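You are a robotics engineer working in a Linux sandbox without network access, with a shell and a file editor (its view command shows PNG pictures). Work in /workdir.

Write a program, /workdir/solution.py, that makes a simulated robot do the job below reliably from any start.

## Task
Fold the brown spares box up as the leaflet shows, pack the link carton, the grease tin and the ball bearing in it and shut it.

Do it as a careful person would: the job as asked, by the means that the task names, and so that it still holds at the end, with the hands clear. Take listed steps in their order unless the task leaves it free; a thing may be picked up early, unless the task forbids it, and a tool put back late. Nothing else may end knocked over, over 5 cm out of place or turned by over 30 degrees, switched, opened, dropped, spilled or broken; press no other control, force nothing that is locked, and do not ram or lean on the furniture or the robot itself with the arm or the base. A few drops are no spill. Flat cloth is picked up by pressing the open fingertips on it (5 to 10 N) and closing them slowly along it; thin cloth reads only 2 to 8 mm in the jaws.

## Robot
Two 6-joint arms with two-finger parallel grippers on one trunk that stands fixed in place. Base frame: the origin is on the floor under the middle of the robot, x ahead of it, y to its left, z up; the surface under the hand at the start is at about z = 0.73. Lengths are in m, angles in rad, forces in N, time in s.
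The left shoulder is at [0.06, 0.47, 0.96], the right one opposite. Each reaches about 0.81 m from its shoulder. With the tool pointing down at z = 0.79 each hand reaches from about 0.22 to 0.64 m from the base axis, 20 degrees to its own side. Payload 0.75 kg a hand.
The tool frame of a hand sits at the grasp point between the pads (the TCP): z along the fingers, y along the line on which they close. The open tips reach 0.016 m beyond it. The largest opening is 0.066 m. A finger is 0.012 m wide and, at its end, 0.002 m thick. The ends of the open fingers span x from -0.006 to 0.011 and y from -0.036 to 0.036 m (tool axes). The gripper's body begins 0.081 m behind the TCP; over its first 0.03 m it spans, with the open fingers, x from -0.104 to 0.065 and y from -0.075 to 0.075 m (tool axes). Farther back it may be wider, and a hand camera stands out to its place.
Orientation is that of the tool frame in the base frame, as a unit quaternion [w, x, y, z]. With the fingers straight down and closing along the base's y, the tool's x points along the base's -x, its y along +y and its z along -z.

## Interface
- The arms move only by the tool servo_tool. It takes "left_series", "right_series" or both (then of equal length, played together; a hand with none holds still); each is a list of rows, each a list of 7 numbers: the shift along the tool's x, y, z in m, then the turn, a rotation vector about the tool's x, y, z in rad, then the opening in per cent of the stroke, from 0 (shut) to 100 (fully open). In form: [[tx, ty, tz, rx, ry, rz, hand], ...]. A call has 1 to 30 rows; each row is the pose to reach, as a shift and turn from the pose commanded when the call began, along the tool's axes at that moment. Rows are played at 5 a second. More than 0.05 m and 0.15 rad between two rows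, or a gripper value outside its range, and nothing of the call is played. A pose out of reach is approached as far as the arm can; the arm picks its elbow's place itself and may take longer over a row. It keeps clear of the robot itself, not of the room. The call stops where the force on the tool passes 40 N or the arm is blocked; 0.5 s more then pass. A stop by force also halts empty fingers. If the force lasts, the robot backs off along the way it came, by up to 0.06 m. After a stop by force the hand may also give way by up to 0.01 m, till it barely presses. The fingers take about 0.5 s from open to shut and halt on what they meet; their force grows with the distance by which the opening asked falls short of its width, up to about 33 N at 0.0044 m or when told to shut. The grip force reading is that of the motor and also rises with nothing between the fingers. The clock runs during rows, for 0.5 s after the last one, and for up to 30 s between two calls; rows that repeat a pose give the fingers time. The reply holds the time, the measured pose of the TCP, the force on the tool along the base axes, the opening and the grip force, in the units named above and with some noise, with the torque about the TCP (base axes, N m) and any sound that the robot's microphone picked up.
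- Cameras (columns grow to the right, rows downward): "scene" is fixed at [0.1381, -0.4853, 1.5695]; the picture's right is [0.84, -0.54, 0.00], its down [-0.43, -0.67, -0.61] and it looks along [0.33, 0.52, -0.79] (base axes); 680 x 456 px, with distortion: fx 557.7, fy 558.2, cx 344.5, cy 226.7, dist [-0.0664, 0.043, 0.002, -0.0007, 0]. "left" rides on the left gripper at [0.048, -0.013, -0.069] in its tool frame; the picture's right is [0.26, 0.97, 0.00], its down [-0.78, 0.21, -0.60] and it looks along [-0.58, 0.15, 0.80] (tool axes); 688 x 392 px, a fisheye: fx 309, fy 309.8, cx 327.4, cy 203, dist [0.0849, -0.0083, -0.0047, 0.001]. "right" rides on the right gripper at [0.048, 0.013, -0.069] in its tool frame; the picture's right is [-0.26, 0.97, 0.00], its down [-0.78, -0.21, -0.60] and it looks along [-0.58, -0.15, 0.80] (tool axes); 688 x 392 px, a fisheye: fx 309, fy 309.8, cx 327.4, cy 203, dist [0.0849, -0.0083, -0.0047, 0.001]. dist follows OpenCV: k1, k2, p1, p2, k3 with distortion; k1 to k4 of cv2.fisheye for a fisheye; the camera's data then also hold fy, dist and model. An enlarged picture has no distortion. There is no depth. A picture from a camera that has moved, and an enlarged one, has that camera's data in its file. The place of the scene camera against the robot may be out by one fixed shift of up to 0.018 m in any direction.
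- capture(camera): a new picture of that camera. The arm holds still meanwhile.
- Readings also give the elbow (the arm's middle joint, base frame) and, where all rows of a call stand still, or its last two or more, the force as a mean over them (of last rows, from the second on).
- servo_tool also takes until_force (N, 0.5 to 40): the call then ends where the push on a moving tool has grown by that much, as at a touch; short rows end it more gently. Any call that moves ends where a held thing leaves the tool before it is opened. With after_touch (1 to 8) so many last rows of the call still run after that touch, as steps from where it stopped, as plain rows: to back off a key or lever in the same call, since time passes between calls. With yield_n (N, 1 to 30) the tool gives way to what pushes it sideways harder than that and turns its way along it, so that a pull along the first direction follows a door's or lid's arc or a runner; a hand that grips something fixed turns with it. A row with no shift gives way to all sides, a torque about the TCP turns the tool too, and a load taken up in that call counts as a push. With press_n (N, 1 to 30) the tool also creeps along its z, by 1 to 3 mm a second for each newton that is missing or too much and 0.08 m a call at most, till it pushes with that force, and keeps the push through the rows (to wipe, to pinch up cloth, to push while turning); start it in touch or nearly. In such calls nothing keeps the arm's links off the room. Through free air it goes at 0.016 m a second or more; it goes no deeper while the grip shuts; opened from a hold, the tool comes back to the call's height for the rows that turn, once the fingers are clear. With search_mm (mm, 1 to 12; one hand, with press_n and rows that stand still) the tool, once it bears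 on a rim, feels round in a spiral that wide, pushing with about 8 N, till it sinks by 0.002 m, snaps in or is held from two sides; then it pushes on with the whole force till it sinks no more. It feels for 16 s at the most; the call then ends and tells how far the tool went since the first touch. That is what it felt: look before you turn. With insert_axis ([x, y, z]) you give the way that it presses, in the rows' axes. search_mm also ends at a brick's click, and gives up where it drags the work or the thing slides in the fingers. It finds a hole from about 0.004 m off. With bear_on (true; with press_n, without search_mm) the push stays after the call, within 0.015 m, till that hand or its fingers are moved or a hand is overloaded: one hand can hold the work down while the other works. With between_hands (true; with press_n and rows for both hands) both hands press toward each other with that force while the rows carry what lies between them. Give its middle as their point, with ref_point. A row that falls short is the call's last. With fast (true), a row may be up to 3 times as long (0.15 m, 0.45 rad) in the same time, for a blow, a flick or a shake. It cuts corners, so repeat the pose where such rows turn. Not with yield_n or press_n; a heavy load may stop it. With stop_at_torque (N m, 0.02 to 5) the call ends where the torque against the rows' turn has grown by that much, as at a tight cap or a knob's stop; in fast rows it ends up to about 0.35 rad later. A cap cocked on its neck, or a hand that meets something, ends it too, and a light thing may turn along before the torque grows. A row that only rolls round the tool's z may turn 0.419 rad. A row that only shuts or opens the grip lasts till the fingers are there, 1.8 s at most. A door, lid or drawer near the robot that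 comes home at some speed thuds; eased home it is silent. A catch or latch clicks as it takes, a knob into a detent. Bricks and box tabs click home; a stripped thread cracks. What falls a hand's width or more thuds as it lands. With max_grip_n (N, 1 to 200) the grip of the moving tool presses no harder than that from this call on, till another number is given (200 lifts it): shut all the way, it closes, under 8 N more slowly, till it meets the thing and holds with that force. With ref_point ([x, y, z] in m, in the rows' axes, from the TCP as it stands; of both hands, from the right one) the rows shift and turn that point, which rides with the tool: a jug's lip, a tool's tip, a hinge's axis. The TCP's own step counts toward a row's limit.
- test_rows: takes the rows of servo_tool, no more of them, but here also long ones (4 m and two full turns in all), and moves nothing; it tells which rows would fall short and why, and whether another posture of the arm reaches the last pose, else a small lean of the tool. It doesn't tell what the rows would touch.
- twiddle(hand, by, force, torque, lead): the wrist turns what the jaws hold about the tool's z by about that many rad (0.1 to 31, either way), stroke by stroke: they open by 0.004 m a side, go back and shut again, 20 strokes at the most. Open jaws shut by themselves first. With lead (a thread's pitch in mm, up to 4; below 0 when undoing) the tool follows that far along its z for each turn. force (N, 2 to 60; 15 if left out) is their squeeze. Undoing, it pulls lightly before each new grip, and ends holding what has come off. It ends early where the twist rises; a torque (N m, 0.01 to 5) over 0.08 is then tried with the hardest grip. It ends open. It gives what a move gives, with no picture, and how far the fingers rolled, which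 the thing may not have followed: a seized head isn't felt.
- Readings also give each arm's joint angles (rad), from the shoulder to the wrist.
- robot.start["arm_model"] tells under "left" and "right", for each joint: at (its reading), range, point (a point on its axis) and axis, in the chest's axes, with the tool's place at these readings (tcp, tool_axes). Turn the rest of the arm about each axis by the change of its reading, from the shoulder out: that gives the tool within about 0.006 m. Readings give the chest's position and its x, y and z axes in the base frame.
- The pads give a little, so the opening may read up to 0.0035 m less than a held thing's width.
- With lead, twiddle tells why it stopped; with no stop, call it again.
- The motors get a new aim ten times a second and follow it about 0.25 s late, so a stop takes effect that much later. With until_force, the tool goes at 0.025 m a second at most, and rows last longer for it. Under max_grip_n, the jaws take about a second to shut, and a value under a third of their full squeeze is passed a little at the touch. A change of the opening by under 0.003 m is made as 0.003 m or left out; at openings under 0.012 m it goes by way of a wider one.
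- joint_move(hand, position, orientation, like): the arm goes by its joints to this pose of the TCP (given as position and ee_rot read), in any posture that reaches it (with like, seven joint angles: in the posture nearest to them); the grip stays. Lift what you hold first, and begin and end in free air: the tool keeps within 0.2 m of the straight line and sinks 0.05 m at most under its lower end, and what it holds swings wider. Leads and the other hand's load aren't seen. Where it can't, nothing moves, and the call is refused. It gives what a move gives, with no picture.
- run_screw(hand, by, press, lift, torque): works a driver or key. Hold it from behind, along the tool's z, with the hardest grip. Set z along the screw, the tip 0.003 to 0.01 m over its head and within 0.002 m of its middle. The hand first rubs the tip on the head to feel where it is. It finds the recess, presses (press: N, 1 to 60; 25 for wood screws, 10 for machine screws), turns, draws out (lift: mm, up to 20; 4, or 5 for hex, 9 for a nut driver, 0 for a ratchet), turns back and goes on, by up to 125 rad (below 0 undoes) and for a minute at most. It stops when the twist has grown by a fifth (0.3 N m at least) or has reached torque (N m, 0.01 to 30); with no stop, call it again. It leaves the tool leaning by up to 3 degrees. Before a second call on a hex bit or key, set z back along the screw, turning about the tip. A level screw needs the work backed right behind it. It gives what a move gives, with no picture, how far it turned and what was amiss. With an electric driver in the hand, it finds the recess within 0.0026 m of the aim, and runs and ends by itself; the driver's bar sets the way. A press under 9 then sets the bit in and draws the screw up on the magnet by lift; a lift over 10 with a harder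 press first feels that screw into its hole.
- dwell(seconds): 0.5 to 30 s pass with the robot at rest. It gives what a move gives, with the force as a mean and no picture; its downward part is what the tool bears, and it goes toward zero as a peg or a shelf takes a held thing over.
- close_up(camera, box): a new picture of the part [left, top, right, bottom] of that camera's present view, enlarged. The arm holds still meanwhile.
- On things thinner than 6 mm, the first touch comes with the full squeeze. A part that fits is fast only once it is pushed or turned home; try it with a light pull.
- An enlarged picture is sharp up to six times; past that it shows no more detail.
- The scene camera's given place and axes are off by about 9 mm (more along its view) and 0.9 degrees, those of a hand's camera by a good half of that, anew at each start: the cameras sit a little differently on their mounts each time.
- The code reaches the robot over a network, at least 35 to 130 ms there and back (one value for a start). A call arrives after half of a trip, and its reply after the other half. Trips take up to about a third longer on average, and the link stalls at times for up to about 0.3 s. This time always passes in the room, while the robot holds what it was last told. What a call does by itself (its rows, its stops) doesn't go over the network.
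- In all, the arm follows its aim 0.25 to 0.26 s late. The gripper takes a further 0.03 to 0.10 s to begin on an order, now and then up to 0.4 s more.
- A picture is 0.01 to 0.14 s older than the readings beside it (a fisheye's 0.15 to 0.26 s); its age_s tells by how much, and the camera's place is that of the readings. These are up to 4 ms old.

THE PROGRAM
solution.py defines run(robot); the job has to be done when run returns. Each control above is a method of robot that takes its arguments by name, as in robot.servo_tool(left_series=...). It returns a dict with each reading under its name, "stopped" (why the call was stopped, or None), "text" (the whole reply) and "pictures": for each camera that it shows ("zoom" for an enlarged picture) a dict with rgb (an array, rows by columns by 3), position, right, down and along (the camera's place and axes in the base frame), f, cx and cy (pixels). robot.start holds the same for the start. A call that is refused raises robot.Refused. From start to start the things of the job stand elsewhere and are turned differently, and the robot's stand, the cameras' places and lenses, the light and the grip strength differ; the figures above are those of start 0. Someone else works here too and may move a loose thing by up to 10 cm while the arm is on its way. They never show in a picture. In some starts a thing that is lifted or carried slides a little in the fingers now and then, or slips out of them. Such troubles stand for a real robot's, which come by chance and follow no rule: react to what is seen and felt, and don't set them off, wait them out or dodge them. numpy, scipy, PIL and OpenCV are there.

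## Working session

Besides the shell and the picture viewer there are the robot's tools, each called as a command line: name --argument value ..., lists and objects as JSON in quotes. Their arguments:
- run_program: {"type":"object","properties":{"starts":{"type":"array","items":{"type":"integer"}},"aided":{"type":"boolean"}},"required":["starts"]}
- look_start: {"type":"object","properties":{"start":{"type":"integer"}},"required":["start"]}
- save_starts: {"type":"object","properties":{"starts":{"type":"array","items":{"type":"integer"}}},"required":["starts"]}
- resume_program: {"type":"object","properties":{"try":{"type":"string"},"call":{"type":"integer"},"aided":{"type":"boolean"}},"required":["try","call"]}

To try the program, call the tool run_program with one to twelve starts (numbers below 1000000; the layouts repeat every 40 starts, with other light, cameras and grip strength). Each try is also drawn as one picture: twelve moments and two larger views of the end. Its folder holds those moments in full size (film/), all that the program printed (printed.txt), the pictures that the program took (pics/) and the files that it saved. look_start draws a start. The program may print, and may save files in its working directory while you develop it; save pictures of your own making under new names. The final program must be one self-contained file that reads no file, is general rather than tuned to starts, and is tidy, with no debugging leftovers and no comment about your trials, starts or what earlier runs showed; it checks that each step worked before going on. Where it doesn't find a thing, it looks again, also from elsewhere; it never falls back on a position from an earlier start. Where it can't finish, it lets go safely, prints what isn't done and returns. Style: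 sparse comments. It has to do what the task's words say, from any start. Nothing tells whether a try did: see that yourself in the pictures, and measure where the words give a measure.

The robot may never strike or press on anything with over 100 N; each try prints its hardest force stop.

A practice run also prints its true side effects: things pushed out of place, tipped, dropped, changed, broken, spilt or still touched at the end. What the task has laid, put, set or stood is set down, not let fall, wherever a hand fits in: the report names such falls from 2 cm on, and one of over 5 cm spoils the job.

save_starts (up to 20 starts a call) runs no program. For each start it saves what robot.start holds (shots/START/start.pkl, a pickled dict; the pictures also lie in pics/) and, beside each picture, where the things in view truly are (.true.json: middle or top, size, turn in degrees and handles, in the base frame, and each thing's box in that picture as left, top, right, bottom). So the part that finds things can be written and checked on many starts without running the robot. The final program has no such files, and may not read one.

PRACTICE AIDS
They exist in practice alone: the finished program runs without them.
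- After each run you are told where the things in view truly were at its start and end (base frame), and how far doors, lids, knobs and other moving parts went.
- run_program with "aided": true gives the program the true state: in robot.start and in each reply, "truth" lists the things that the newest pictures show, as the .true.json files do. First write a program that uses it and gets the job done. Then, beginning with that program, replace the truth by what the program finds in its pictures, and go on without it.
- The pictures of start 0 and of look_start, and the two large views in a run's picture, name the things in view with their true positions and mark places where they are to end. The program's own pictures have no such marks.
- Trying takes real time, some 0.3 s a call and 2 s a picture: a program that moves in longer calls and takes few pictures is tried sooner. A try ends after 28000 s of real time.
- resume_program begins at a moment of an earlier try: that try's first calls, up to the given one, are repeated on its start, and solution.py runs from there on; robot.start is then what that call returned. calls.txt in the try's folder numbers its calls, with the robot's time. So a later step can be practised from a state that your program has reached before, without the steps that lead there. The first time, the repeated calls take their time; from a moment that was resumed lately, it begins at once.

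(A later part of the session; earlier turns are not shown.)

```bash
cd /workdir && ls && wc -l dev/*.py && cat mk.sh
```

```text
__pycache__
an.py
dev
fit_finger.py
fit_outline.py
kt.py
mk.sh
mont.py
pics
runs
shots
solution.py
start0
t1.py
t2.py
  122 dev/calib.py
  112 dev/core.py
   20 dev/e1.py
   18 dev/e10.py
   17 dev/e11.py
   23 dev/e12.py
   23 dev/e13.py
   24 dev/e14.py
   22 dev/e15.py
   10 dev/e16.py
   18 dev/e2.py
   24 dev/e3.py
   35 dev/e4.py
    7 dev/e5.py
   19 dev/e6.py
   22 dev/e7.py
   15 dev/e8.py
   12 dev/e9.py
   42 dev/job.py
   42 dev/kin.py
   58 dev/lab.py
   72 dev/model.py
   90 dev/moves.py
  144 dev/rig.py
  102 dev/rig0.py
   63 dev/rig1.py
  128 dev/rig2.py
  196 dev/vision.py
 1480 total
#!/bin/sh
cd /workdir; (for f in "$@"; do cat dev/$f.py; echo; echo; done) > solution.py; python3 -m py_compile solution.py && echo built
```

```bash
cd /workdir && cat dev/core.py dev/model.py dev/kin.py dev/rig.py
```

```text
import numpy as np
import cv2
from scipy.spatial.transform import Rotation as Rot

UP = np.array([0.0, 0.0, 1.0])
TIP = 0.016


def unit(v):
    v = np.asarray(v, float)
    return v / np.linalg.norm(v)


def frame(R=None, p=(0, 0, 0)):
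    T = np.eye(4)
    if R is not None:
        T[:3, :3] = R
    T[:3, 3] = p
    return T


def rot(axis, deg):
    return Rot.from_rotvec(unit(axis) * np.radians(deg)).as_matrix()


def inv(T):
    return frame(T[:3, :3].T, -T[:3, :3].T @ T[:3, 3])


def apply(T, pts):
    return np.asarray(pts, float) @ T[:3, :3].T + T[:3, 3]


def rotvec(R):
    return Rot.from_matrix(R).as_rotvec()


def axes(z, y):
    """Tool axes with the fingers along z, closing as nearly as possible along y."""
    z = unit(z)
    y = unit(np.asarray(y, float) - z * np.dot(y, z))
    return np.column_stack([np.cross(y, z), y, z])


def blend(A, B, s):
    R = A[:3, :3] @ Rot.from_rotvec(s * rotvec(A[:3, :3].T @ B[:3, :3])).as_matrix()
    return frame(R, (1 - s) * A[:3, 3] + s * B[:3, 3])


def planar(x, y, yaw, z=0.73):
    return frame(rot(UP, yaw), (x, y, z))


def read_pose(reply, hand):
    w, x, y, z = reply[hand + '_ee_rot']
    return frame(Rot.from_quat([x, y, z, w]).as_matrix(), reply[hand + '_position'])


class Camera:
    def __init__(self, pic):
        self.rgb = pic['rgb']
        R = np.column_stack([pic['right'], pic['down'], pic['along']]).astype(float)
        self.T = frame(Rot.from_matrix(R).as_matrix(), pic['position'])
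        self.f = np.array([pic['f'], pic.get('fy', pic['f'])], float)
        self.c = np.array([pic['cx'], pic['cy']], float)
        self.model = pic.get('model')
        self.dist = np.array(pic.get('dist', []), float)

    def pixels(self, P):
        """Pixels of points given in the camera's axes."""
        P = np.asarray(P, float)
        x, y, z = P[..., 0], P[..., 1], P[..., 2]
        k = self.dist
        if self.model == 'fisheye':
            r = np.maximum(np.hypot(x, y), 1e-9)
            t = np.minimum(np.arctan2(r, z), 1.55)
            s = t * (1 + t**2 * (k[0] + t**2 * (k[1] + t**2 * (k[2] + t**2 * k[3])))) / r
            u, v = x * s, y * s
        else:
            z = np.maximum(z, 1e-3)
            u, v = x / z, y / z
            if len(k):
                r2 = np.minimum(u * u + v * v, 2.0)
                s = 1 + r2 * (k[0] + r2 * (k[1] + r2 * k[4]))
                u, v = (u * s + 2 * k[2] * u * v + k[3] * (r2 + 2 * u * u),
                        v * s + k[2] * (r2 + 2 * v * v) + 2 * k[3] * u * v)
        return np.stack([u, v], -1) * self.f + self.c

    def project(self, P):
        return self.pixels(apply(inv(self.T), P))

    def rays(self, px):
        """Unit rays in the base frame through these pixels."""
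        px = np.asarray(px, float).reshape(-1, 2)
        n = (px - self.c) / self.f
        if self.model == 'fisheye':
            k = self.dist
            r = np.maximum(np.linalg.norm(n, axis=1), 1e-9)
            t = r.copy()
            for _ in range(12):
                t = r / (1 + t**2 * (k[0] + t**2 * (k[1] + t**2 * (k[2] + t**2 * k[3]))))
            d = np.column_stack([n * (np.sin(t) / r)[:, None], np.cos(t)])
        else:
            if len(self.dist):
                n = cv2.undistortPoints(n[:, None], np.eye(3), self.dist)[:, 0]
            d = np.column_stack([n, np.ones(len(n))])
            d /= np.linalg.norm(d, axis=1)[:, None]
        return d @ self.T[:3, :3].T

    def on_plane(self, px, z):
        d = self.rays(px)
        return self.T[:3, 3] + d * ((z - self.T[2, 3]) / np.minimum(d[:, 2], -1e-6))[:, None]
TABLE = 0.73
CARD = 3.0


def card_panels():
    """Panels of the blank in mm: parent, hinge point, hinge axis, outline, and which of its edges are cut."""
    P = {
        'base': (None, (0, 0), (1, 0), [(-81.5, -86.6), (81.5, -86.6), (81.5, 86.6), (-81.5, 86.6)], []),
        'front': ('base', (0, -86.6), (-1, 0), [(-82, -136.6), (82, -136.6), (82, -86.6), (-82, -86.6)], [1, 3]),
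        'top': ('front', (0, -136.6), (-1, 0), [(-78.5, -143.3), (78.5, -143.3), (78.5, -136.6), (-78.5, -136.6)], []),
        'inner': ('top', (0, -143.3), (-1, 0),
                  [(-75.7, -190), (-62, -190), (-60, -192.9), (-29, -192.9), (-27, -190), (27, -190), (29, -192.9),
                   (60, -192.9), (62, -190), (75.7, -190), (78.3, -143.3), (-78.3, -143.3)], [2, 4, 6, 9, 11]),
        'back': ('base', (0, 86.6), (1, 0), [(-81.5, 86.6), (81.5, 86.6), (81.5, 136.7), (-81.5, 136.7)], [1, 3]),
        'lid': ('back', (0, 136.7), (1, 0), [(-77, 136.7), (77, 136.7), (77, 300), (-77, 300)], []),
        'flap': ('lid', (0, 300), (1, 0), [(-71.5, 300), (71.5, 300), (60.3, 340), (-60.3, 340)], [1, 2, 3]),
    }
    half = {
        'side': ('base', (81.5, 0), (0, -1), [(81.5, -83.2), (131.6, -83.2), (131.6, 83.2), (81.5, 83.2)], [1]),
        'fear': ('side', (0, -83.2), (-1, 0), [(83.5, -141.8), (119.5, -141.8), (129.6, -121), (129.6, -83.2), (83.5, -83.2)], [0, 1, 2]),
        'bear': ('side', (0, 83.2), (1, 0), [(84.5, 83.2), (129.5, 83.2), (129.5, 120.7), (119.5, 141.1), (84.5, 141.1)], [1, 2, 3]),
        'wing': ('lid', (77, 0), (0, -1), [(77, 142.6), (89.9, 147.5), (101.7, 159.6), (109.9, 172.2), (118.6, 189.4),
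                                           (118.6, 276), (77, 292.3)], [0, 1, 2, 3, 4, 5]),
    }
    for name, (parent, at, axis, outline, cut) in half.items():
        for s in '+-':
            k = 1 if s == '+' else -1
            P[name + s] = (parent + s if parent in half else parent, (k * at[0], at[1]), (axis[0], k * axis[1]),
                           [(k * x, y) for x, y in outline], cut)
    return P


PANELS = card_panels()
SLOTS = [[(k * 26.3, -81.2), (k * 63, -81.2), (k * 63, -76.4), (k * 26.3, -76.4)] for k in (1, -1)]


def panel_frames(angles):
    """For each panel, the transform from its place in the flat blank to the box frame (m)."""
    F = {}
    for name, (parent, at, axis, _, _) in PANELS.items():
        if parent is None:
            F[name] = np.eye(4)
            continue
        a = angles.get(name, 0.0)
        if a:
            p = np.array([*at, CARD / 2]) / 1000
            R = rot([*axis, 0], a)
            F[name] = F[parent] @ frame(R, p - R @ p)
        else:
            F[name] = F[parent]
    return F


def on_panel(name, x, y, angles, z=CARD / 2):
    return apply(panel_frames(angles)[name], np.array([x, y, z]) / 1000)


def edge_samples(spacing=6.0):
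    """Points along the cut edges: panel name, place and outward normal in the flat blank."""
    out = []
    loops = [(n, p[3], p[4], 1) for n, p in PANELS.items()] + [('base', s, [0, 1, 2, 3], -1) for s in SLOTS]
    for name, outline, cut, sense in loops:
        V = np.array(outline, float)
        area = np.sum(V[:, 0] * np.roll(V[:, 1], -1) - V[:, 1] * np.roll(V[:, 0], -1))
        for i in cut:
            a, b = V[i], V[(i + 1) % len(V)]
            length = np.linalg.norm(b - a)
            n = np.array([b[1] - a[1], a[0] - b[0]]) / length * np.sign(area) * sense
            m = max(1, int(round(length / spacing)))
            out += [(name, a + (b - a) * (k + 0.5) / m, n, sense < 0) for k in range(m)]
    return (np.array([o[0] for o in out]), np.array([o[1] for o in out]), np.array([o[2] for o in out]),
            np.array([o[3] for o in out]))
class Chain:
    """One arm's six joints, from the robot's own description."""

    def __init__(self, start, hand):
        m = start['arm_model'][hand]
        self.used = [i for i, a in enumerate(m['axis']) if np.any(a)]
        chest = frame(np.array(start['chest axes'], float).T, start['chest position'])
        self.at = np.array(m['at'])[self.used]
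        self.range = np.array(m['range'])[self.used]
        self.point = apply(chest, np.array(m['point'])[self.used])
        self.axis = np.array([unit(chest[:3, :3] @ m['axis'][i]) for i in self.used])
        self.tool = chest @ frame(Rot.from_matrix(np.array(m['tool_axes']).T).as_matrix(), m['tcp'])
        self.shoulder = self.point[1]

    def forward(self, q):
        """Tool pose, and each joint's point and axis."""
        T = np.eye(4)
        points, dirs = np.zeros((2, 6, 3))
        for i in range(6):
            points[i], dirs[i] = T[:3, :3] @ self.point[i] + T[:3, 3], T[:3, :3] @ self.axis[i]
            R = cv2.Rodrigues(self.axis[i] * (q[i] - self.at[i]))[0]
            T = T @ frame(R, self.point[i] - R @ self.point[i])
        return T @ self.tool, points, dirs

    def jacobian(self, q):
        T, points, dirs = self.forward(q)
        return T, np.vstack([np.cross(dirs, T[:3, 3] - points).T, dirs.T])

    def solve(self, goal, q):
        """Joint angles near q for this pose, and what is missing (m, with 0.2 m a radian)."""
        q = np.array(q, float)
        w = np.array([1, 1, 1, 0.2, 0.2, 0.2])
        for _ in range(40):
            T, J = self.jacobian(q)
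            e = np.r_[goal[:3, 3] - T[:3, 3], cv2.Rodrigues(goal[:3, :3] @ T[:3, :3].T)[0][:, 0]] * w
            if np.linalg.norm(e) < 2e-4:
                break
            J = J * w[:, None]
            d = np.linalg.solve(J.T @ J + 1e-4 * np.eye(6), J.T @ e)
            q = np.clip(q + d * min(1, 0.3 / np.abs(d).max()), self.range[:, 0] + 0.03, self.range[:, 1] - 0.03)
            q[2] = max(q[2], 0.25)
        return q, np.linalg.norm(e)
HANDS = ('left', 'right')
STROKE = 0.066
DOWN = np.array([0.0, 0.0, -1.0])
STIFFNESS = np.array([68.0, 240.0, 220.0, 60.0, 130.0, 30.0])
PLAY = np.array([0.005, 0.010, 0.006, 0.004, 0.004, 0.005])


class Trouble(Exception):
    pass


class Arm:
    """Turns true poses of a hand into the poses that its readings and orders use, and back."""

    def __init__(self, start, hand):
        self.hand = hand
        self.chain = Chain(start, hand)
        self.offset, self.lean, self.trim = np.zeros((3, 6))
        self.play, self.lags = PLAY, []
        self.mount = MOUNT[hand]
        self.read(start)
        self.resume(start)
        self.grip = self.gap

    def read(self, reply):
        h = self.hand
        self.q = self.chain.solve(read_pose(reply, h), np.array(reply[h + '_joint angles'])[self.chain.used])[0]
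        self.gap = reply[h + '_finger_gap']
        self.force = np.array(reply[h + '_force'])

    def resume(self, reply):
        self.cmd, self.q_cmd, self.goal, self.push = read_pose(reply, self.hand), self.q, self.pose(), np.zeros(3)

    def pose(self):
        return self.chain.forward(self.q + self.offset)[0]

    def orders(self, rows):
        """For rows of true pose, opening and push: what to ask of the soft joints, with a lead for their friction."""
        out, lean = [], self.lean
        q = last = self.q + self.offset
        for T, gap, push in rows:
            q, miss = self.chain.solve(T, q)
            if miss > 0.004:
                raise Trouble(f'the {self.hand} hand cannot reach {T[:3, 3].round(3)}')
            want = q + self.chain.jacobian(q)[1][:3].T @ push / STIFFNESS
            lean, last = np.clip(lean + (want - last) / 0.002, -1, 1), want
            q_cmd = want - self.offset + self.trim + self.play * lean
            out.append(dict(cmd=self.chain.forward(q_cmd)[0], q_cmd=q_cmd, lean=lean, goal=T, grip=gap, push=push))
        return out

    def learn(self):
        """After a move in free air: fits each joint's sag and friction to the lags seen so far."""
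        self.lags.append((self.lean, self.q_cmd - self.q, self.q))
        lean, lag, _ = np.array(self.lags).transpose(1, 2, 0)
        weight = (np.abs(lean) > 0.95) * np.maximum(0.85 ** np.arange(len(self.lags))[::-1], 0.25)
        fits = [np.linalg.solve((A * w) @ A.T + np.diag([0.5, 1.0]), (A * w) @ e + [0, p])
                for A, w, e, p in zip(np.stack([np.ones_like(lean), lean], 1), weight, lag, PLAY)]
        self.trim, self.play = np.array(fits).T


class Rig:
    def __init__(self, robot):
        self.robot = robot
        self.arms = {h: Arm(robot.start, h) for h in HANDS}
        self.scene = Camera(robot.start['pictures']['scene'])
        self.scene_pose = self.scene.T
        self.reply = robot.start

    def take(self, reply):
        self.reply = reply
        for arm in self.arms.values():
            arm.read(reply)

    def anchor(self, hand):
        """Gives the present order once more in absolute terms, so that later shifts count from a known pose."""
        arm = self.arms[hand]
        x, y, z, w = Rot.from_matrix(arm.cmd[:3, :3]).as_quat().tolist()
        self.take(self.robot.joint_move(hand=hand, position=arm.cmd[:3, 3].tolist(), orientation=[w, x, y, z],
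                                        like=self.reply[hand + '_joint angles']))

    def play(self, paths, step=0.025, turn=0.1, hold=0, free=False, **options):
        """Moves the hands through equally long lists of (true pose, opening in m, push in N)."""
        rows = {h: [(self.arms[h].goal, self.arms[h].grip, self.arms[h].push)] for h in paths}
        for goals in zip(*paths.values()):
            legs = {h: (rows[h][-1], (T, rows[h][-1][1] if gap is None else gap, np.zeros(3) if push is None else np.array(push, float)))
                    for h, (T, gap, push) in zip(paths, goals)}
            n = max(max(np.linalg.norm(A[:3, 3] - B[:3, 3]) / step, np.linalg.norm(rotvec(A[:3, :3].T @ B[:3, :3])) / turn, 0.1)
                    + np.linalg.norm(f - e) / 6 for (A, _, e), (B, _, f) in legs.values())
            n = int(np.ceil(n - 0.02))
            for h, ((A, a, e), (B, b, f)) in legs.items():
                rows[h] += [(blend(A, B, s), a + (b - a) * s, e + (f - e) * s) for s in np.arange(1, n + 1) / n]
        orders = {h: self.arms[h].orders(rows[h][1:]) for h in paths}
        orders = {h: o + o[-1:] * hold for h, o in orders.items()}
        for first in range(0, len(orders[h]), 30):
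            series = {}
            for h in paths:
                steps = [(inv(self.arms[h].cmd) @ o['cmd'], o['grip']) for o in orders[h][first:first + 30]]
                series[h + '_series'] = [[*D[:3, 3].tolist(), *rotvec(D[:3, :3]).tolist(), float(np.clip(100 * gap / STROKE, 0, 100))]
                                         for D, gap in steps]
            reply = self.robot.servo_tool(**series, **options)
            for h in paths:
                vars(self.arms[h]).update(orders[h][first:first + 30][-1])
            self.take(reply)
            if reply['stopped']:
                for h in paths:
                    self.arms[h].resume(reply)
                raise Trouble(reply['stopped'])
        if free:
            for h in paths:
                self.arms[h].learn()

    def move(self, hand, *goals, gap=None, push=None, **options):
        self.play({hand: [g if isinstance(g, tuple) else (g, gap, push) for g in goals]}, **options)

    def settle(self, hand, T, gap=None, tolerance=0.0015, tries=2, **options):
        """Goes to a pose in free air and takes out what the arm lags."""
        arm = self.arms[hand]
        self.move(hand, T, gap=gap, free=True, **options)
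        for _ in range(tries):
            if np.linalg.norm(T[:3, 3] - arm.pose()[:3, 3]) < tolerance:
                break
            arm.trim = arm.trim + 0.6 * (arm.chain.solve(T, arm.q)[0] - arm.q - arm.offset)
            self.move(hand, T)

    def hand_picture(self, hand):
        cam = Camera(self.robot.capture(camera=hand)['pictures'][hand])
        arm = self.arms[hand]
        cam.T = arm.pose() @ arm.mount
        return cam

    def scene_picture(self, centre=None, width=None):
        """The scene camera's picture, or the part of it that shows this width round a point."""
        if centre is None:
            cam = Camera(self.robot.capture(camera='scene')['pictures']['scene'])
        else:
            rows, cols = self.scene.rgb.shape[:2]
            u, v = self.scene.pixels(apply(inv(self.scene_pose), centre))
            w = min(width * self.scene.f[0] / np.linalg.norm(self.scene_pose[:3, 3] - centre), cols) / 2
            h = w * rows / cols
            u, v = np.clip(u, w, cols - w), np.clip(v, h, rows - h)
            box = [int(u - w), int(v - h), int(u + w), int(v + h)]
            cam = Camera(self.robot.close_up(camera='scene', box=box)['pictures']['zoom'])
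        cam.T = self.scene_pose
        return cam
```

```bash
cd /workdir && cat dev/moves.py dev/job.py dev/lab.py dev/e16.py dev/calib.py
```

```text
AX, AY = np.array([1.0, 0.0, 0.0]), np.array([0.0, 1.0, 0.0])
ACROSS = {'left': AX, 'right': -AX}


def stance(close, tilt=0.0, lean=0.0):
    """Tool axes that close along close, with the hand tilted to its camera's side and then leant toward close."""
    R = axes(DOWN, close)
    return rot(np.cross(UP, close), lean) @ rot(np.cross(UP, R[:, 0]), tilt) @ R


def fingertip(R, k, gap):
    """From the TCP to the middle of finger k's end (0: between the fingers), at the height of its lower corner."""
    return R @ [0.0033, k * gap / 2, TIP] - UP * 0.00485 * abs(R[2, 0])


class Hands(Rig):
    """Moves that are given in mm in the box's frame."""

    def at(self, p, R, k=0, gap=0.0):
        return self.box @ frame(R, np.asarray(p, float) / 1000 - fingertip(R, k, gap))

    def tip(self, hand, k=0):
        T = inv(self.box) @ self.arms[hand].pose()
        return (T[:3, 3] + fingertip(T[:3, :3], k, self.arms[hand].gap)) * 1000

    def force(self, f):
        return self.box[:3, :3] @ np.asarray(f, float)

    def travel(self, hand, T, gap=None, height=0.11):
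        """Up, across and down to a pose."""
        start = self.arms[hand].goal
        z = max(TABLE + height, T[2, 3])
        up, over = (frame(A[:3, :3], [*A[:2, 3], max(z, A[2, 3])]) for A in (start, T))
        self.move(hand, (up, None, None), (over, gap, None), (T, gap, None), step=0.03, free=True)

    def park(self, *hands):
        for hand in hands:
            self.travel(hand, PARK[hand], STROKE, 0.16)

    def press(self, hand, T, force, gap=None):
        """Sets the fingertips down where T expects the surface, and bears on it."""
        arm = self.arms[hand]
        self.travel(hand, frame(p=UP * 0.025) @ T, gap)
        self.settle(hand, frame(p=UP * 0.007) @ T)
        self.move(hand, frame(p=DOWN * 0.002) @ T, step=0.005, hold=1)
        C = frame(T[:3, :3], arm.pose()[:3, 3])
        self.move(hand, C, push=DOWN * force, hold=1)
        return C

    def lift_off(self, hand, by=0.02):
        arm = self.arms[hand]
        C = frame(arm.goal[:3, :3], arm.pose()[:3, 3])
        self.move(hand, C, frame(p=UP * by) @ C, step=0.012)

    def drag(self, hand, goal, spot=(0, 30), tilt=20):
        """Slides the box to a pose under two fingertips."""
        C = self.press(hand, self.at([*spot, CARD], stance(ACROSS[hand], tilt)), 9, STROKE)
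        held = inv(self.box) @ C
        way = goal[:3, 3] - self.box[:3, 3]
        self.move(hand, goal @ held, push=DOWN * 9 + 3 * way / max(np.linalg.norm(way), 0.02), step=0.012, turn=0.04, hold=1)
        self.lift_off(hand)

    def pry(self, hand, close, hinge, out, length, tilt=10, turn=42):
        """Raises a flat panel: one finger bears on the card behind the crease, the other squeezes the edge, and the hand rolls."""
        k = -int(np.sign(np.dot(close, out)))
        inside = min(10.0, STROKE * 1000 - length - 5)
        spot = np.r_[hinge, CARD] - inside * np.asarray(out)
        self.press(hand, self.at(spot, stance(close, tilt, -2 * k), k, STROKE), 15, STROKE)
        spot[2] = self.tip(hand, k)[2]
        weight = DOWN * 15
        span = (length + inside) / 1000
        self.move(hand, self.at(spot, stance(close, tilt, -2 * k), k, span), gap=0, push=weight, hold=4, max_grip_n=11)
        span, spot = self.arms[hand].gap, self.tip(hand, k)
        self.move(hand, *[self.at(spot, stance(close, tilt, k * a), k, span - 0.006 * (a / 45) ** 2) for a in (turn / 2, turn)],
                  gap=0, push=weight, turn=0.07, hold=1)
        self.move(hand, self.at(spot, stance(close, tilt, k * turn * 0.4), k, span), gap=0, push=weight)
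        self.move(hand, self.at(spot, stance(close, tilt, k * turn * 0.4), k, STROKE), gap=STROKE, push=weight, hold=2, max_grip_n=200)
        self.lift_off(hand, 0.03)

    def hold(self, hand, spot, tilt, force=18, gap=0.05):
        self.press(hand, self.at([*spot, CARD], stance(ACROSS[hand], tilt)), force, gap)
        self.holder = (hand, force, self.tip(hand))

    def work(self, hand, rows, **options):
        """Moves one hand through rows of (pose, opening, push) while the holding hand bears against the push."""
        other, force, was = self.holder
        stay = self.arms[other].goal
        self.play({hand: rows, other: [(stay, None, DOWN * force - (0 if f is None else f * [0.7, 0.7, 0])) for _, _, f in rows]}, **options)
        slid = (self.tip(other) - was) * [1, 1, 0]
        self.box = self.box @ frame(p=slid / 1000)
CREASE = 0.0016


class Job(Hands):
    def fold_side(self, s, top=134):
        """Over-bends a side that already stands off the table. CREASE is a crease's torque per degree of the bend."""
        name = 'side+' if s > 0 else 'side-'
        self.hold('right', (-28 * s, -55), 50, 20)
        R = stance(AX, 20, 8 * s)
        now = self.angles[name]

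        def row(a):
            c, z = np.cos(np.radians(a)), np.sin(np.radians(a))
            inward = np.array([-s * z, 0, c])
            if a <= 90:
                p = np.array([s * (81.5 + 50 * c), 25, 1.5 + 50 * z]) - 1.5 * inward + 10 * unit(R[:, 2] * [1, 0, 1])
            else:
                p = np.array([s * (81.5 + 40 * c), 25, 1.5 + 40 * z]) - 1.5 * inward
            load = min(CREASE * a, 0.0034 * (a - now)) / 0.045
            return self.at(p, R, s, STROKE), STROKE, self.force(inward * max(load, 0))

        start = frame(p=self.force([s * 0.014, 0, 0])) @ row(now)[0]
        self.travel('left', start, STROKE)
        self.work('left', [row(a) for a in np.linspace(now, 110, 7)], step=0.01)
        self.work('left', [row(a) for a in (122, top)], step=0.008, hold=1)
        self.peek('top', 'left', s)
        self.work('left', [row(a) for a in (110, 90, 65)] + [(row(50)[0], STROKE, None)], step=0.014)

    def fold_ear(self, hand, name, tilt, top=135):
        s, end = (1 if name[-1] == '+' else -1), (1 if name[0] == 'b' else -1)
        R = stance(ACROSS[hand], tilt)

        def row(a, r=43):
            angles = {**self.angles, name: a}
            F = panel_frames(angles)[name]
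            p = apply(F, np.array([s * 103, end * (83.2 + r), -2]) / 1000) * 1000
            return self.at(p, R), 0.0, self.force(F[:3, 2] * np.clip(a, 0, None) / 110)

        self.travel(hand, row(-35)[0], 0.0)
        self.work(hand, [row(a) for a in np.linspace(-15, top, 9)], step=0.012, hold=1)
        self.peek('top', hand)
        self.work(hand, [(row(a)[0], 0.0, None) for a in (110, 85, 60, 45)], step=0.016)
import pickle, time, os
SHORT = lambda n: n.replace('brown spares box ', '').replace('left', 'L').replace('right', 'R').replace(' ', '')
np.set_printoptions(suppress=True, linewidth=200)

class Spy:
    """Development wrapper: counts calls and keeps the truth."""
    def __init__(self, robot):
        self._r, self.start, self.n, self.truth, self.log, self.seen = robot, robot.start, 0, {}, [], []
        self.Refused = robot.Refused
        self._note(robot.start, 'start', {})
    def _note(self, r, name, kw):
        if r.get('truth'):
            self.seen = r['truth']
            for t in r['truth']: self.truth[t['name']] = t
        self.log.append((self.n, name, kw, {k: v for k, v in r.items() if k != 'pictures'}))
    def __getattr__(self, name):
        def call(**kw):
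            r = getattr(self._r, name)(**kw); self.n += 1; self._note(r, name, kw)
            for line in r['text'].split('\n'):
                if 'sound' in line.lower() or 'heard' in line.lower(): print('  SOUND', self.n, line[:150])
            return r
        return call

class Lab(Job):
    def checkpoint(self, name):
        d = {k: v for k, v in self.__dict__.items() if k not in ('robot', 'reply', 'arms', 'scene')}
        d['_arms'] = {h: {k: (v.__dict__ if k in ('chain', 'lens') else v) for k, v in a.__dict__.items()} for h, a in self.arms.items()}
        d['_scene'], d['_n'], d['_truth'] = self.scene.__dict__, self.robot.n, self.robot.truth
        pickle.dump(d, open(f'ck_{name}.pkl', 'wb')); print('checkpoint', name, 'call', self.robot.n)
    @classmethod
    def restore(cls, robot, path):
        d = pickle.load(open(path, 'rb')); g = cls.__new__(cls)
        def mk(c, dd):
            o = c.__new__(c); o.__dict__.update(dd); return o
        g.__dict__.update({k: v for k, v in d.items() if k[0] != '_'})
        g.robot, g.reply, g.scene = Spy(robot), robot.start, mk(Camera, d['_scene'])
        g.robot.n = d['_n']; g.robot.truth = {**d['_truth'], **g.robot.truth}
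        g.arms = {h: mk(Arm, {k: mk(Chain, v) if k == 'chain' else mk(Camera, v) if k == 'lens' else v for k, v in a.items()}) for h, a in d['_arms'].items()}
        for a in g.arms.values(): a.lags = [l if len(l) == 3 else (*l, np.zeros(6)) for l in a.lags]
        if not hasattr(g, 'gauge'): g.gauge = g.box @ inv(g.true_box())
        return g
    def dump(self):
        pickle.dump(self.robot.log, open('log.pkl', 'wb'))
    def true_box(self):
        b = self.robot.truth['brown spares box']
        return getattr(self, 'gauge', np.eye(4)) @ planar(b['centre'][0], b['centre'][1], b['yaw'])
    def look(self, tag='', h=None, k=0, size=0.5, at=(0, 0, 30), keep=False):
        self.scene_picture(apply(self.box, np.array(at) / 1000), size)
        b = inv(self.box) @ self.true_box(); B = self.robot.truth['brown spares box']
        now = {NAMES[t['name'][17:]]: t['now'] for t in self.robot.seen if 'now' in t and t['name'][17:] in NAMES}
        self.angles = {**getattr(self, 'angles', {}), **now}
        print(tag, '' if h is None else f"tip {self.tip(h, k).round(1)} F {self.arms[h].force} gap {self.arms[h].gap * 1000:.0f}", '|',
              ' '.join(f'{n}={v:.0f}' for n, v in sorted(now.items()) if abs(v) > 1.5), '| off', (b[:2, 3] * 1000).round(0), round(yaw_of(b)),
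              f"z{B['centre'][2] * 1000 - 731:.0f} tilt{B['tilt']}" if B['tilt'] or B['centre'][2] > 0.7325 else '')
        if not keep: self.box = self.true_box()
    def peek(self, *a, **k): self.look(*a, keep=True, **k)
NAMES = {'left side': 'side-', 'right side': 'side+', 'left front ear': 'fear-', 'right front ear': 'fear+', 'left back ear': 'bear-', 'right back ear': 'bear+',
         'front wall': 'front', 'wall top': 'top', 'inner wall': 'inner', 'back wall': 'back', 'lid': 'lid', 'lid flap': 'flap', 'left lid wing': 'wing-', 'right lid wing': 'wing+'}
def run(robot):
    g = Lab.restore(robot, '/workdir/runs/015_start12/ck_cal.pkl')
    g.drag('left', planar(0.39, 0.15, 0)); g.box = planar(0.39, 0.15, 0); g.look('dragged')
    g.pry('left', AY, (0, -136.6), -AY, 53.4, 12); g.look('inner')
    g.pry('left', AX, (-81.5, 0), -AX, 50.1); g.look('near')
    g.pry('left', AX, (81.5, 0), AX, 50.1); g.look('far')
    g.checkpoint('pried')
    for s in (-1, 1):
        g.fold_side(s); g.lift_off('left', 0.06); g.lift_off('right'); g.look('side')
    g.checkpoint('sides')
PARK = {h: frame(axes(DOWN, [0, 1, 0]), [0.27, 0.52 * k, 1.0]) for h, k in zip(HANDS, (1, -1))}


def yaw_of(T):
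    return np.degrees(np.arctan2(T[1, 0], T[0, 0]))


def view_poses(arm, box, count):
    """Reachable poses in free air that show the hand camera much of the blank, with the wrist's angles well spread."""
    rng = np.random.default_rng(0)
    cam = arm.lens
    hidden = finger_shadow(cam, arm.mount, STROKE).astype(np.float32)
    outline = apply(box, np.column_stack([EDGES[1] / 1000, np.zeros(len(EDGES[1]))]))
    body = [[x, y, z] for x in (-0.105, 0.065) for y in (-0.075, 0.075) for z in (-0.08, -0.13)] + [[0, 0, -0.24]]
    found = []
    for _ in range(4000):
        roll = rng.uniform(-1.6, 1.6)
        R = axes([rng.uniform(-0.5, 0.8), rng.uniform(-0.9, 0.9), -1], [np.sin(roll), np.cos(roll), 0])
        T = frame(R, [rng.uniform(0.25, 0.5), box[1, 3] + rng.uniform(-0.22, 0.3), rng.uniform(0.82, 0.92)])
        P = apply(T, body)
        if (P[:, 0].min() < 0.2 and P[:, 2].min() < 0.88) or P[:, 0].max() > 0.55:
            continue
        if np.linalg.norm(apply(T, [0, 0, -0.2]) - arm.chain.shoulder) > 0.58:
            continue
        uv = cam.pixels(apply(inv(T @ arm.mount), outline))
        if np.sum(in_picture(cam, uv, 25) & (sample(hidden, uv[None])[0] < 0.5)) < 140:
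            continue
        q, miss = arm.chain.solve(T, arm.q)
        if miss < 1e-3 and q[4] > 0.55 and abs(q[3]) < 1.0 and abs(q[5]) < 2.3:
            found.append((T, q))
            if len(found) == 50:
                break
    if len(found) < count:
        raise Trouble(f'the {arm.hand} hand finds no good views of the blank')
    Q = np.array([q for _, q in found]) * [2, 1.5, 1, 1.2, 1, 0.6]
    chosen = [int(np.argmin(np.linalg.norm(Q - Q.mean(0), axis=1)))]
    while len(chosen) < count:
        chosen.append(int(np.argmax(np.linalg.norm(Q[:, None] - Q[chosen], axis=2).min(1))))
    return [found[i][0] for i in chosen[:1] + sorted(chosen[1:], key=lambda i: Q[i, 5])]


def solve_calibration(rig, views, mounts, box):
    """Joint offsets, camera mounts and the blank's place that explain all views of it."""
    views = [v for v in views if v['points'] >= 60]

    def unpack(x):
        parts = {h: (x[3 + 12 * i:9 + 12 * i], mounts[h] @ nudge(x[9 + 12 * i:15 + 12 * i])) for i, h in enumerate(HANDS)}
        return box @ planar(x[0], x[1], np.degrees(x[2]), 0), parts

    def residual(x):
        B, parts = unpack(x)
        out = []
        for v in views:
            offset, mount = parts[v['hand']]
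            D = inv(v['T']) @ inv(rig.arms[v['hand']].chain.forward(v['q'] + offset)[0] @ mount) @ B
            out.append(v['weight'] @ np.r_[D[:3, 3], cv2.Rodrigues(D[:3, :3])[0][:, 0]])
        return np.concatenate(out)

    prior = np.r_[0.03, 0.03, 0.05, ([0.025, 0.02, 0.02, 0.05, 0.05, 0.05] + [0.001] * 3 + [0.005] * 3) * 2]
    x = np.zeros(27)
    for scale in (12, 4, 2):
        x, _ = gauss_newton(residual, x, prior, scale, 2)
    B, parts = unpack(x)
    for h, (offset, mount) in parts.items():
        rig.arms[h].offset, rig.arms[h].mount = offset, mount
    for v, r in zip(views, residual(x).reshape(-1, 6)):
        v['miss'] = np.linalg.norm(r)
    return B


def fit_view(rig, view, box, search):
    arm, cam = rig.arms[view['hand']], view['cam']
    cam.T = arm.chain.forward(view['q'] + arm.offset)[0] @ arm.mount
    hidden = finger_shadow(cam, arm.mount, STROKE)
    if search:
        place, _ = search_blank(cam, box[:2, 3], 0.07, yaw_of(box) + np.arange(-8, 9, 2))
        T, cov, n = fit_flat(cam, inv(cam.T) @ planar(*place), hidden)
    else:
        T, cov, n = fit_flat(cam, inv(cam.T) @ box, hidden, (5, 3, 2))
    if n >= view.get('points', 0) * 0.9:
        view.update(T=T, points=n, miss=np.inf)
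        if n:
            view['weight'] = np.linalg.cholesky(np.linalg.inv(2 * cov + np.diag([3e-4] * 3 + [1e-3] * 3) ** 2)).T


def calibrate(rig):
    """Finds the blank and learns from it where the hands and the cameras truly are."""
    rig.play({h: [(PARK[h], STROKE, None)] for h in HANDS}, step=0.035)
    for h in HANDS:
        rig.anchor(h)
    cam = rig.scene_picture()
    place, score = search_blank(cam, (0.42, 0.1), 0.25, range(-40, 41, 2))
    if score < 0.3:
        raise Trouble('the blank is not in view')
    box = planar(*place)
    views, mounts = [], dict(MOUNT)
    for h in HANDS:
        arm = rig.arms[h]
        arm.lens = Camera(rig.robot.start['pictures'][h])
        fits = []
        for T in view_poses(arm, box, 8):
            rig.move(h, T, step=0.035, turn=0.12, hold=1, free=True)
            view = dict(hand=h, cam=rig.hand_picture(h), q=arm.q)
            if not fits or max(f[1] for f in fits) < 0.97:
                fits.append(fit_mount(view['cam'], h, arm.gap))
                arm.mount = mounts[h] = max(fits, key=lambda f: f[1])[0]
            fit_view(rig, view, box, True)
            views.append(view)
        rig.move(h, PARK[h], step=0.035, turn=0.12, free=True)
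    for _ in range(2):
        box = solve_calibration(rig, views, mounts, box)
        for view in views:
            fit_view(rig, view, box, False)
    box = solve_calibration(rig, views, mounts, box)
    cam = rig.scene_picture(apply(box, [0, 0.07, 0]), 0.7)
    place, _ = search_blank(cam, box[:2, 3], 0.08, yaw_of(box) + np.arange(-4, 5, 2))
    T, _, n = fit_flat(cam, inv(cam.T) @ planar(*place), prior=(0.02, 0.02))
    rig.scene_pose = box @ inv(T)
    for arm in rig.arms.values():
        arm.goal = arm.pose()
    rig.views = [(v['hand'][0], v['points'], round(v['miss'], 1)) for v in views] + [n]
    return box
```

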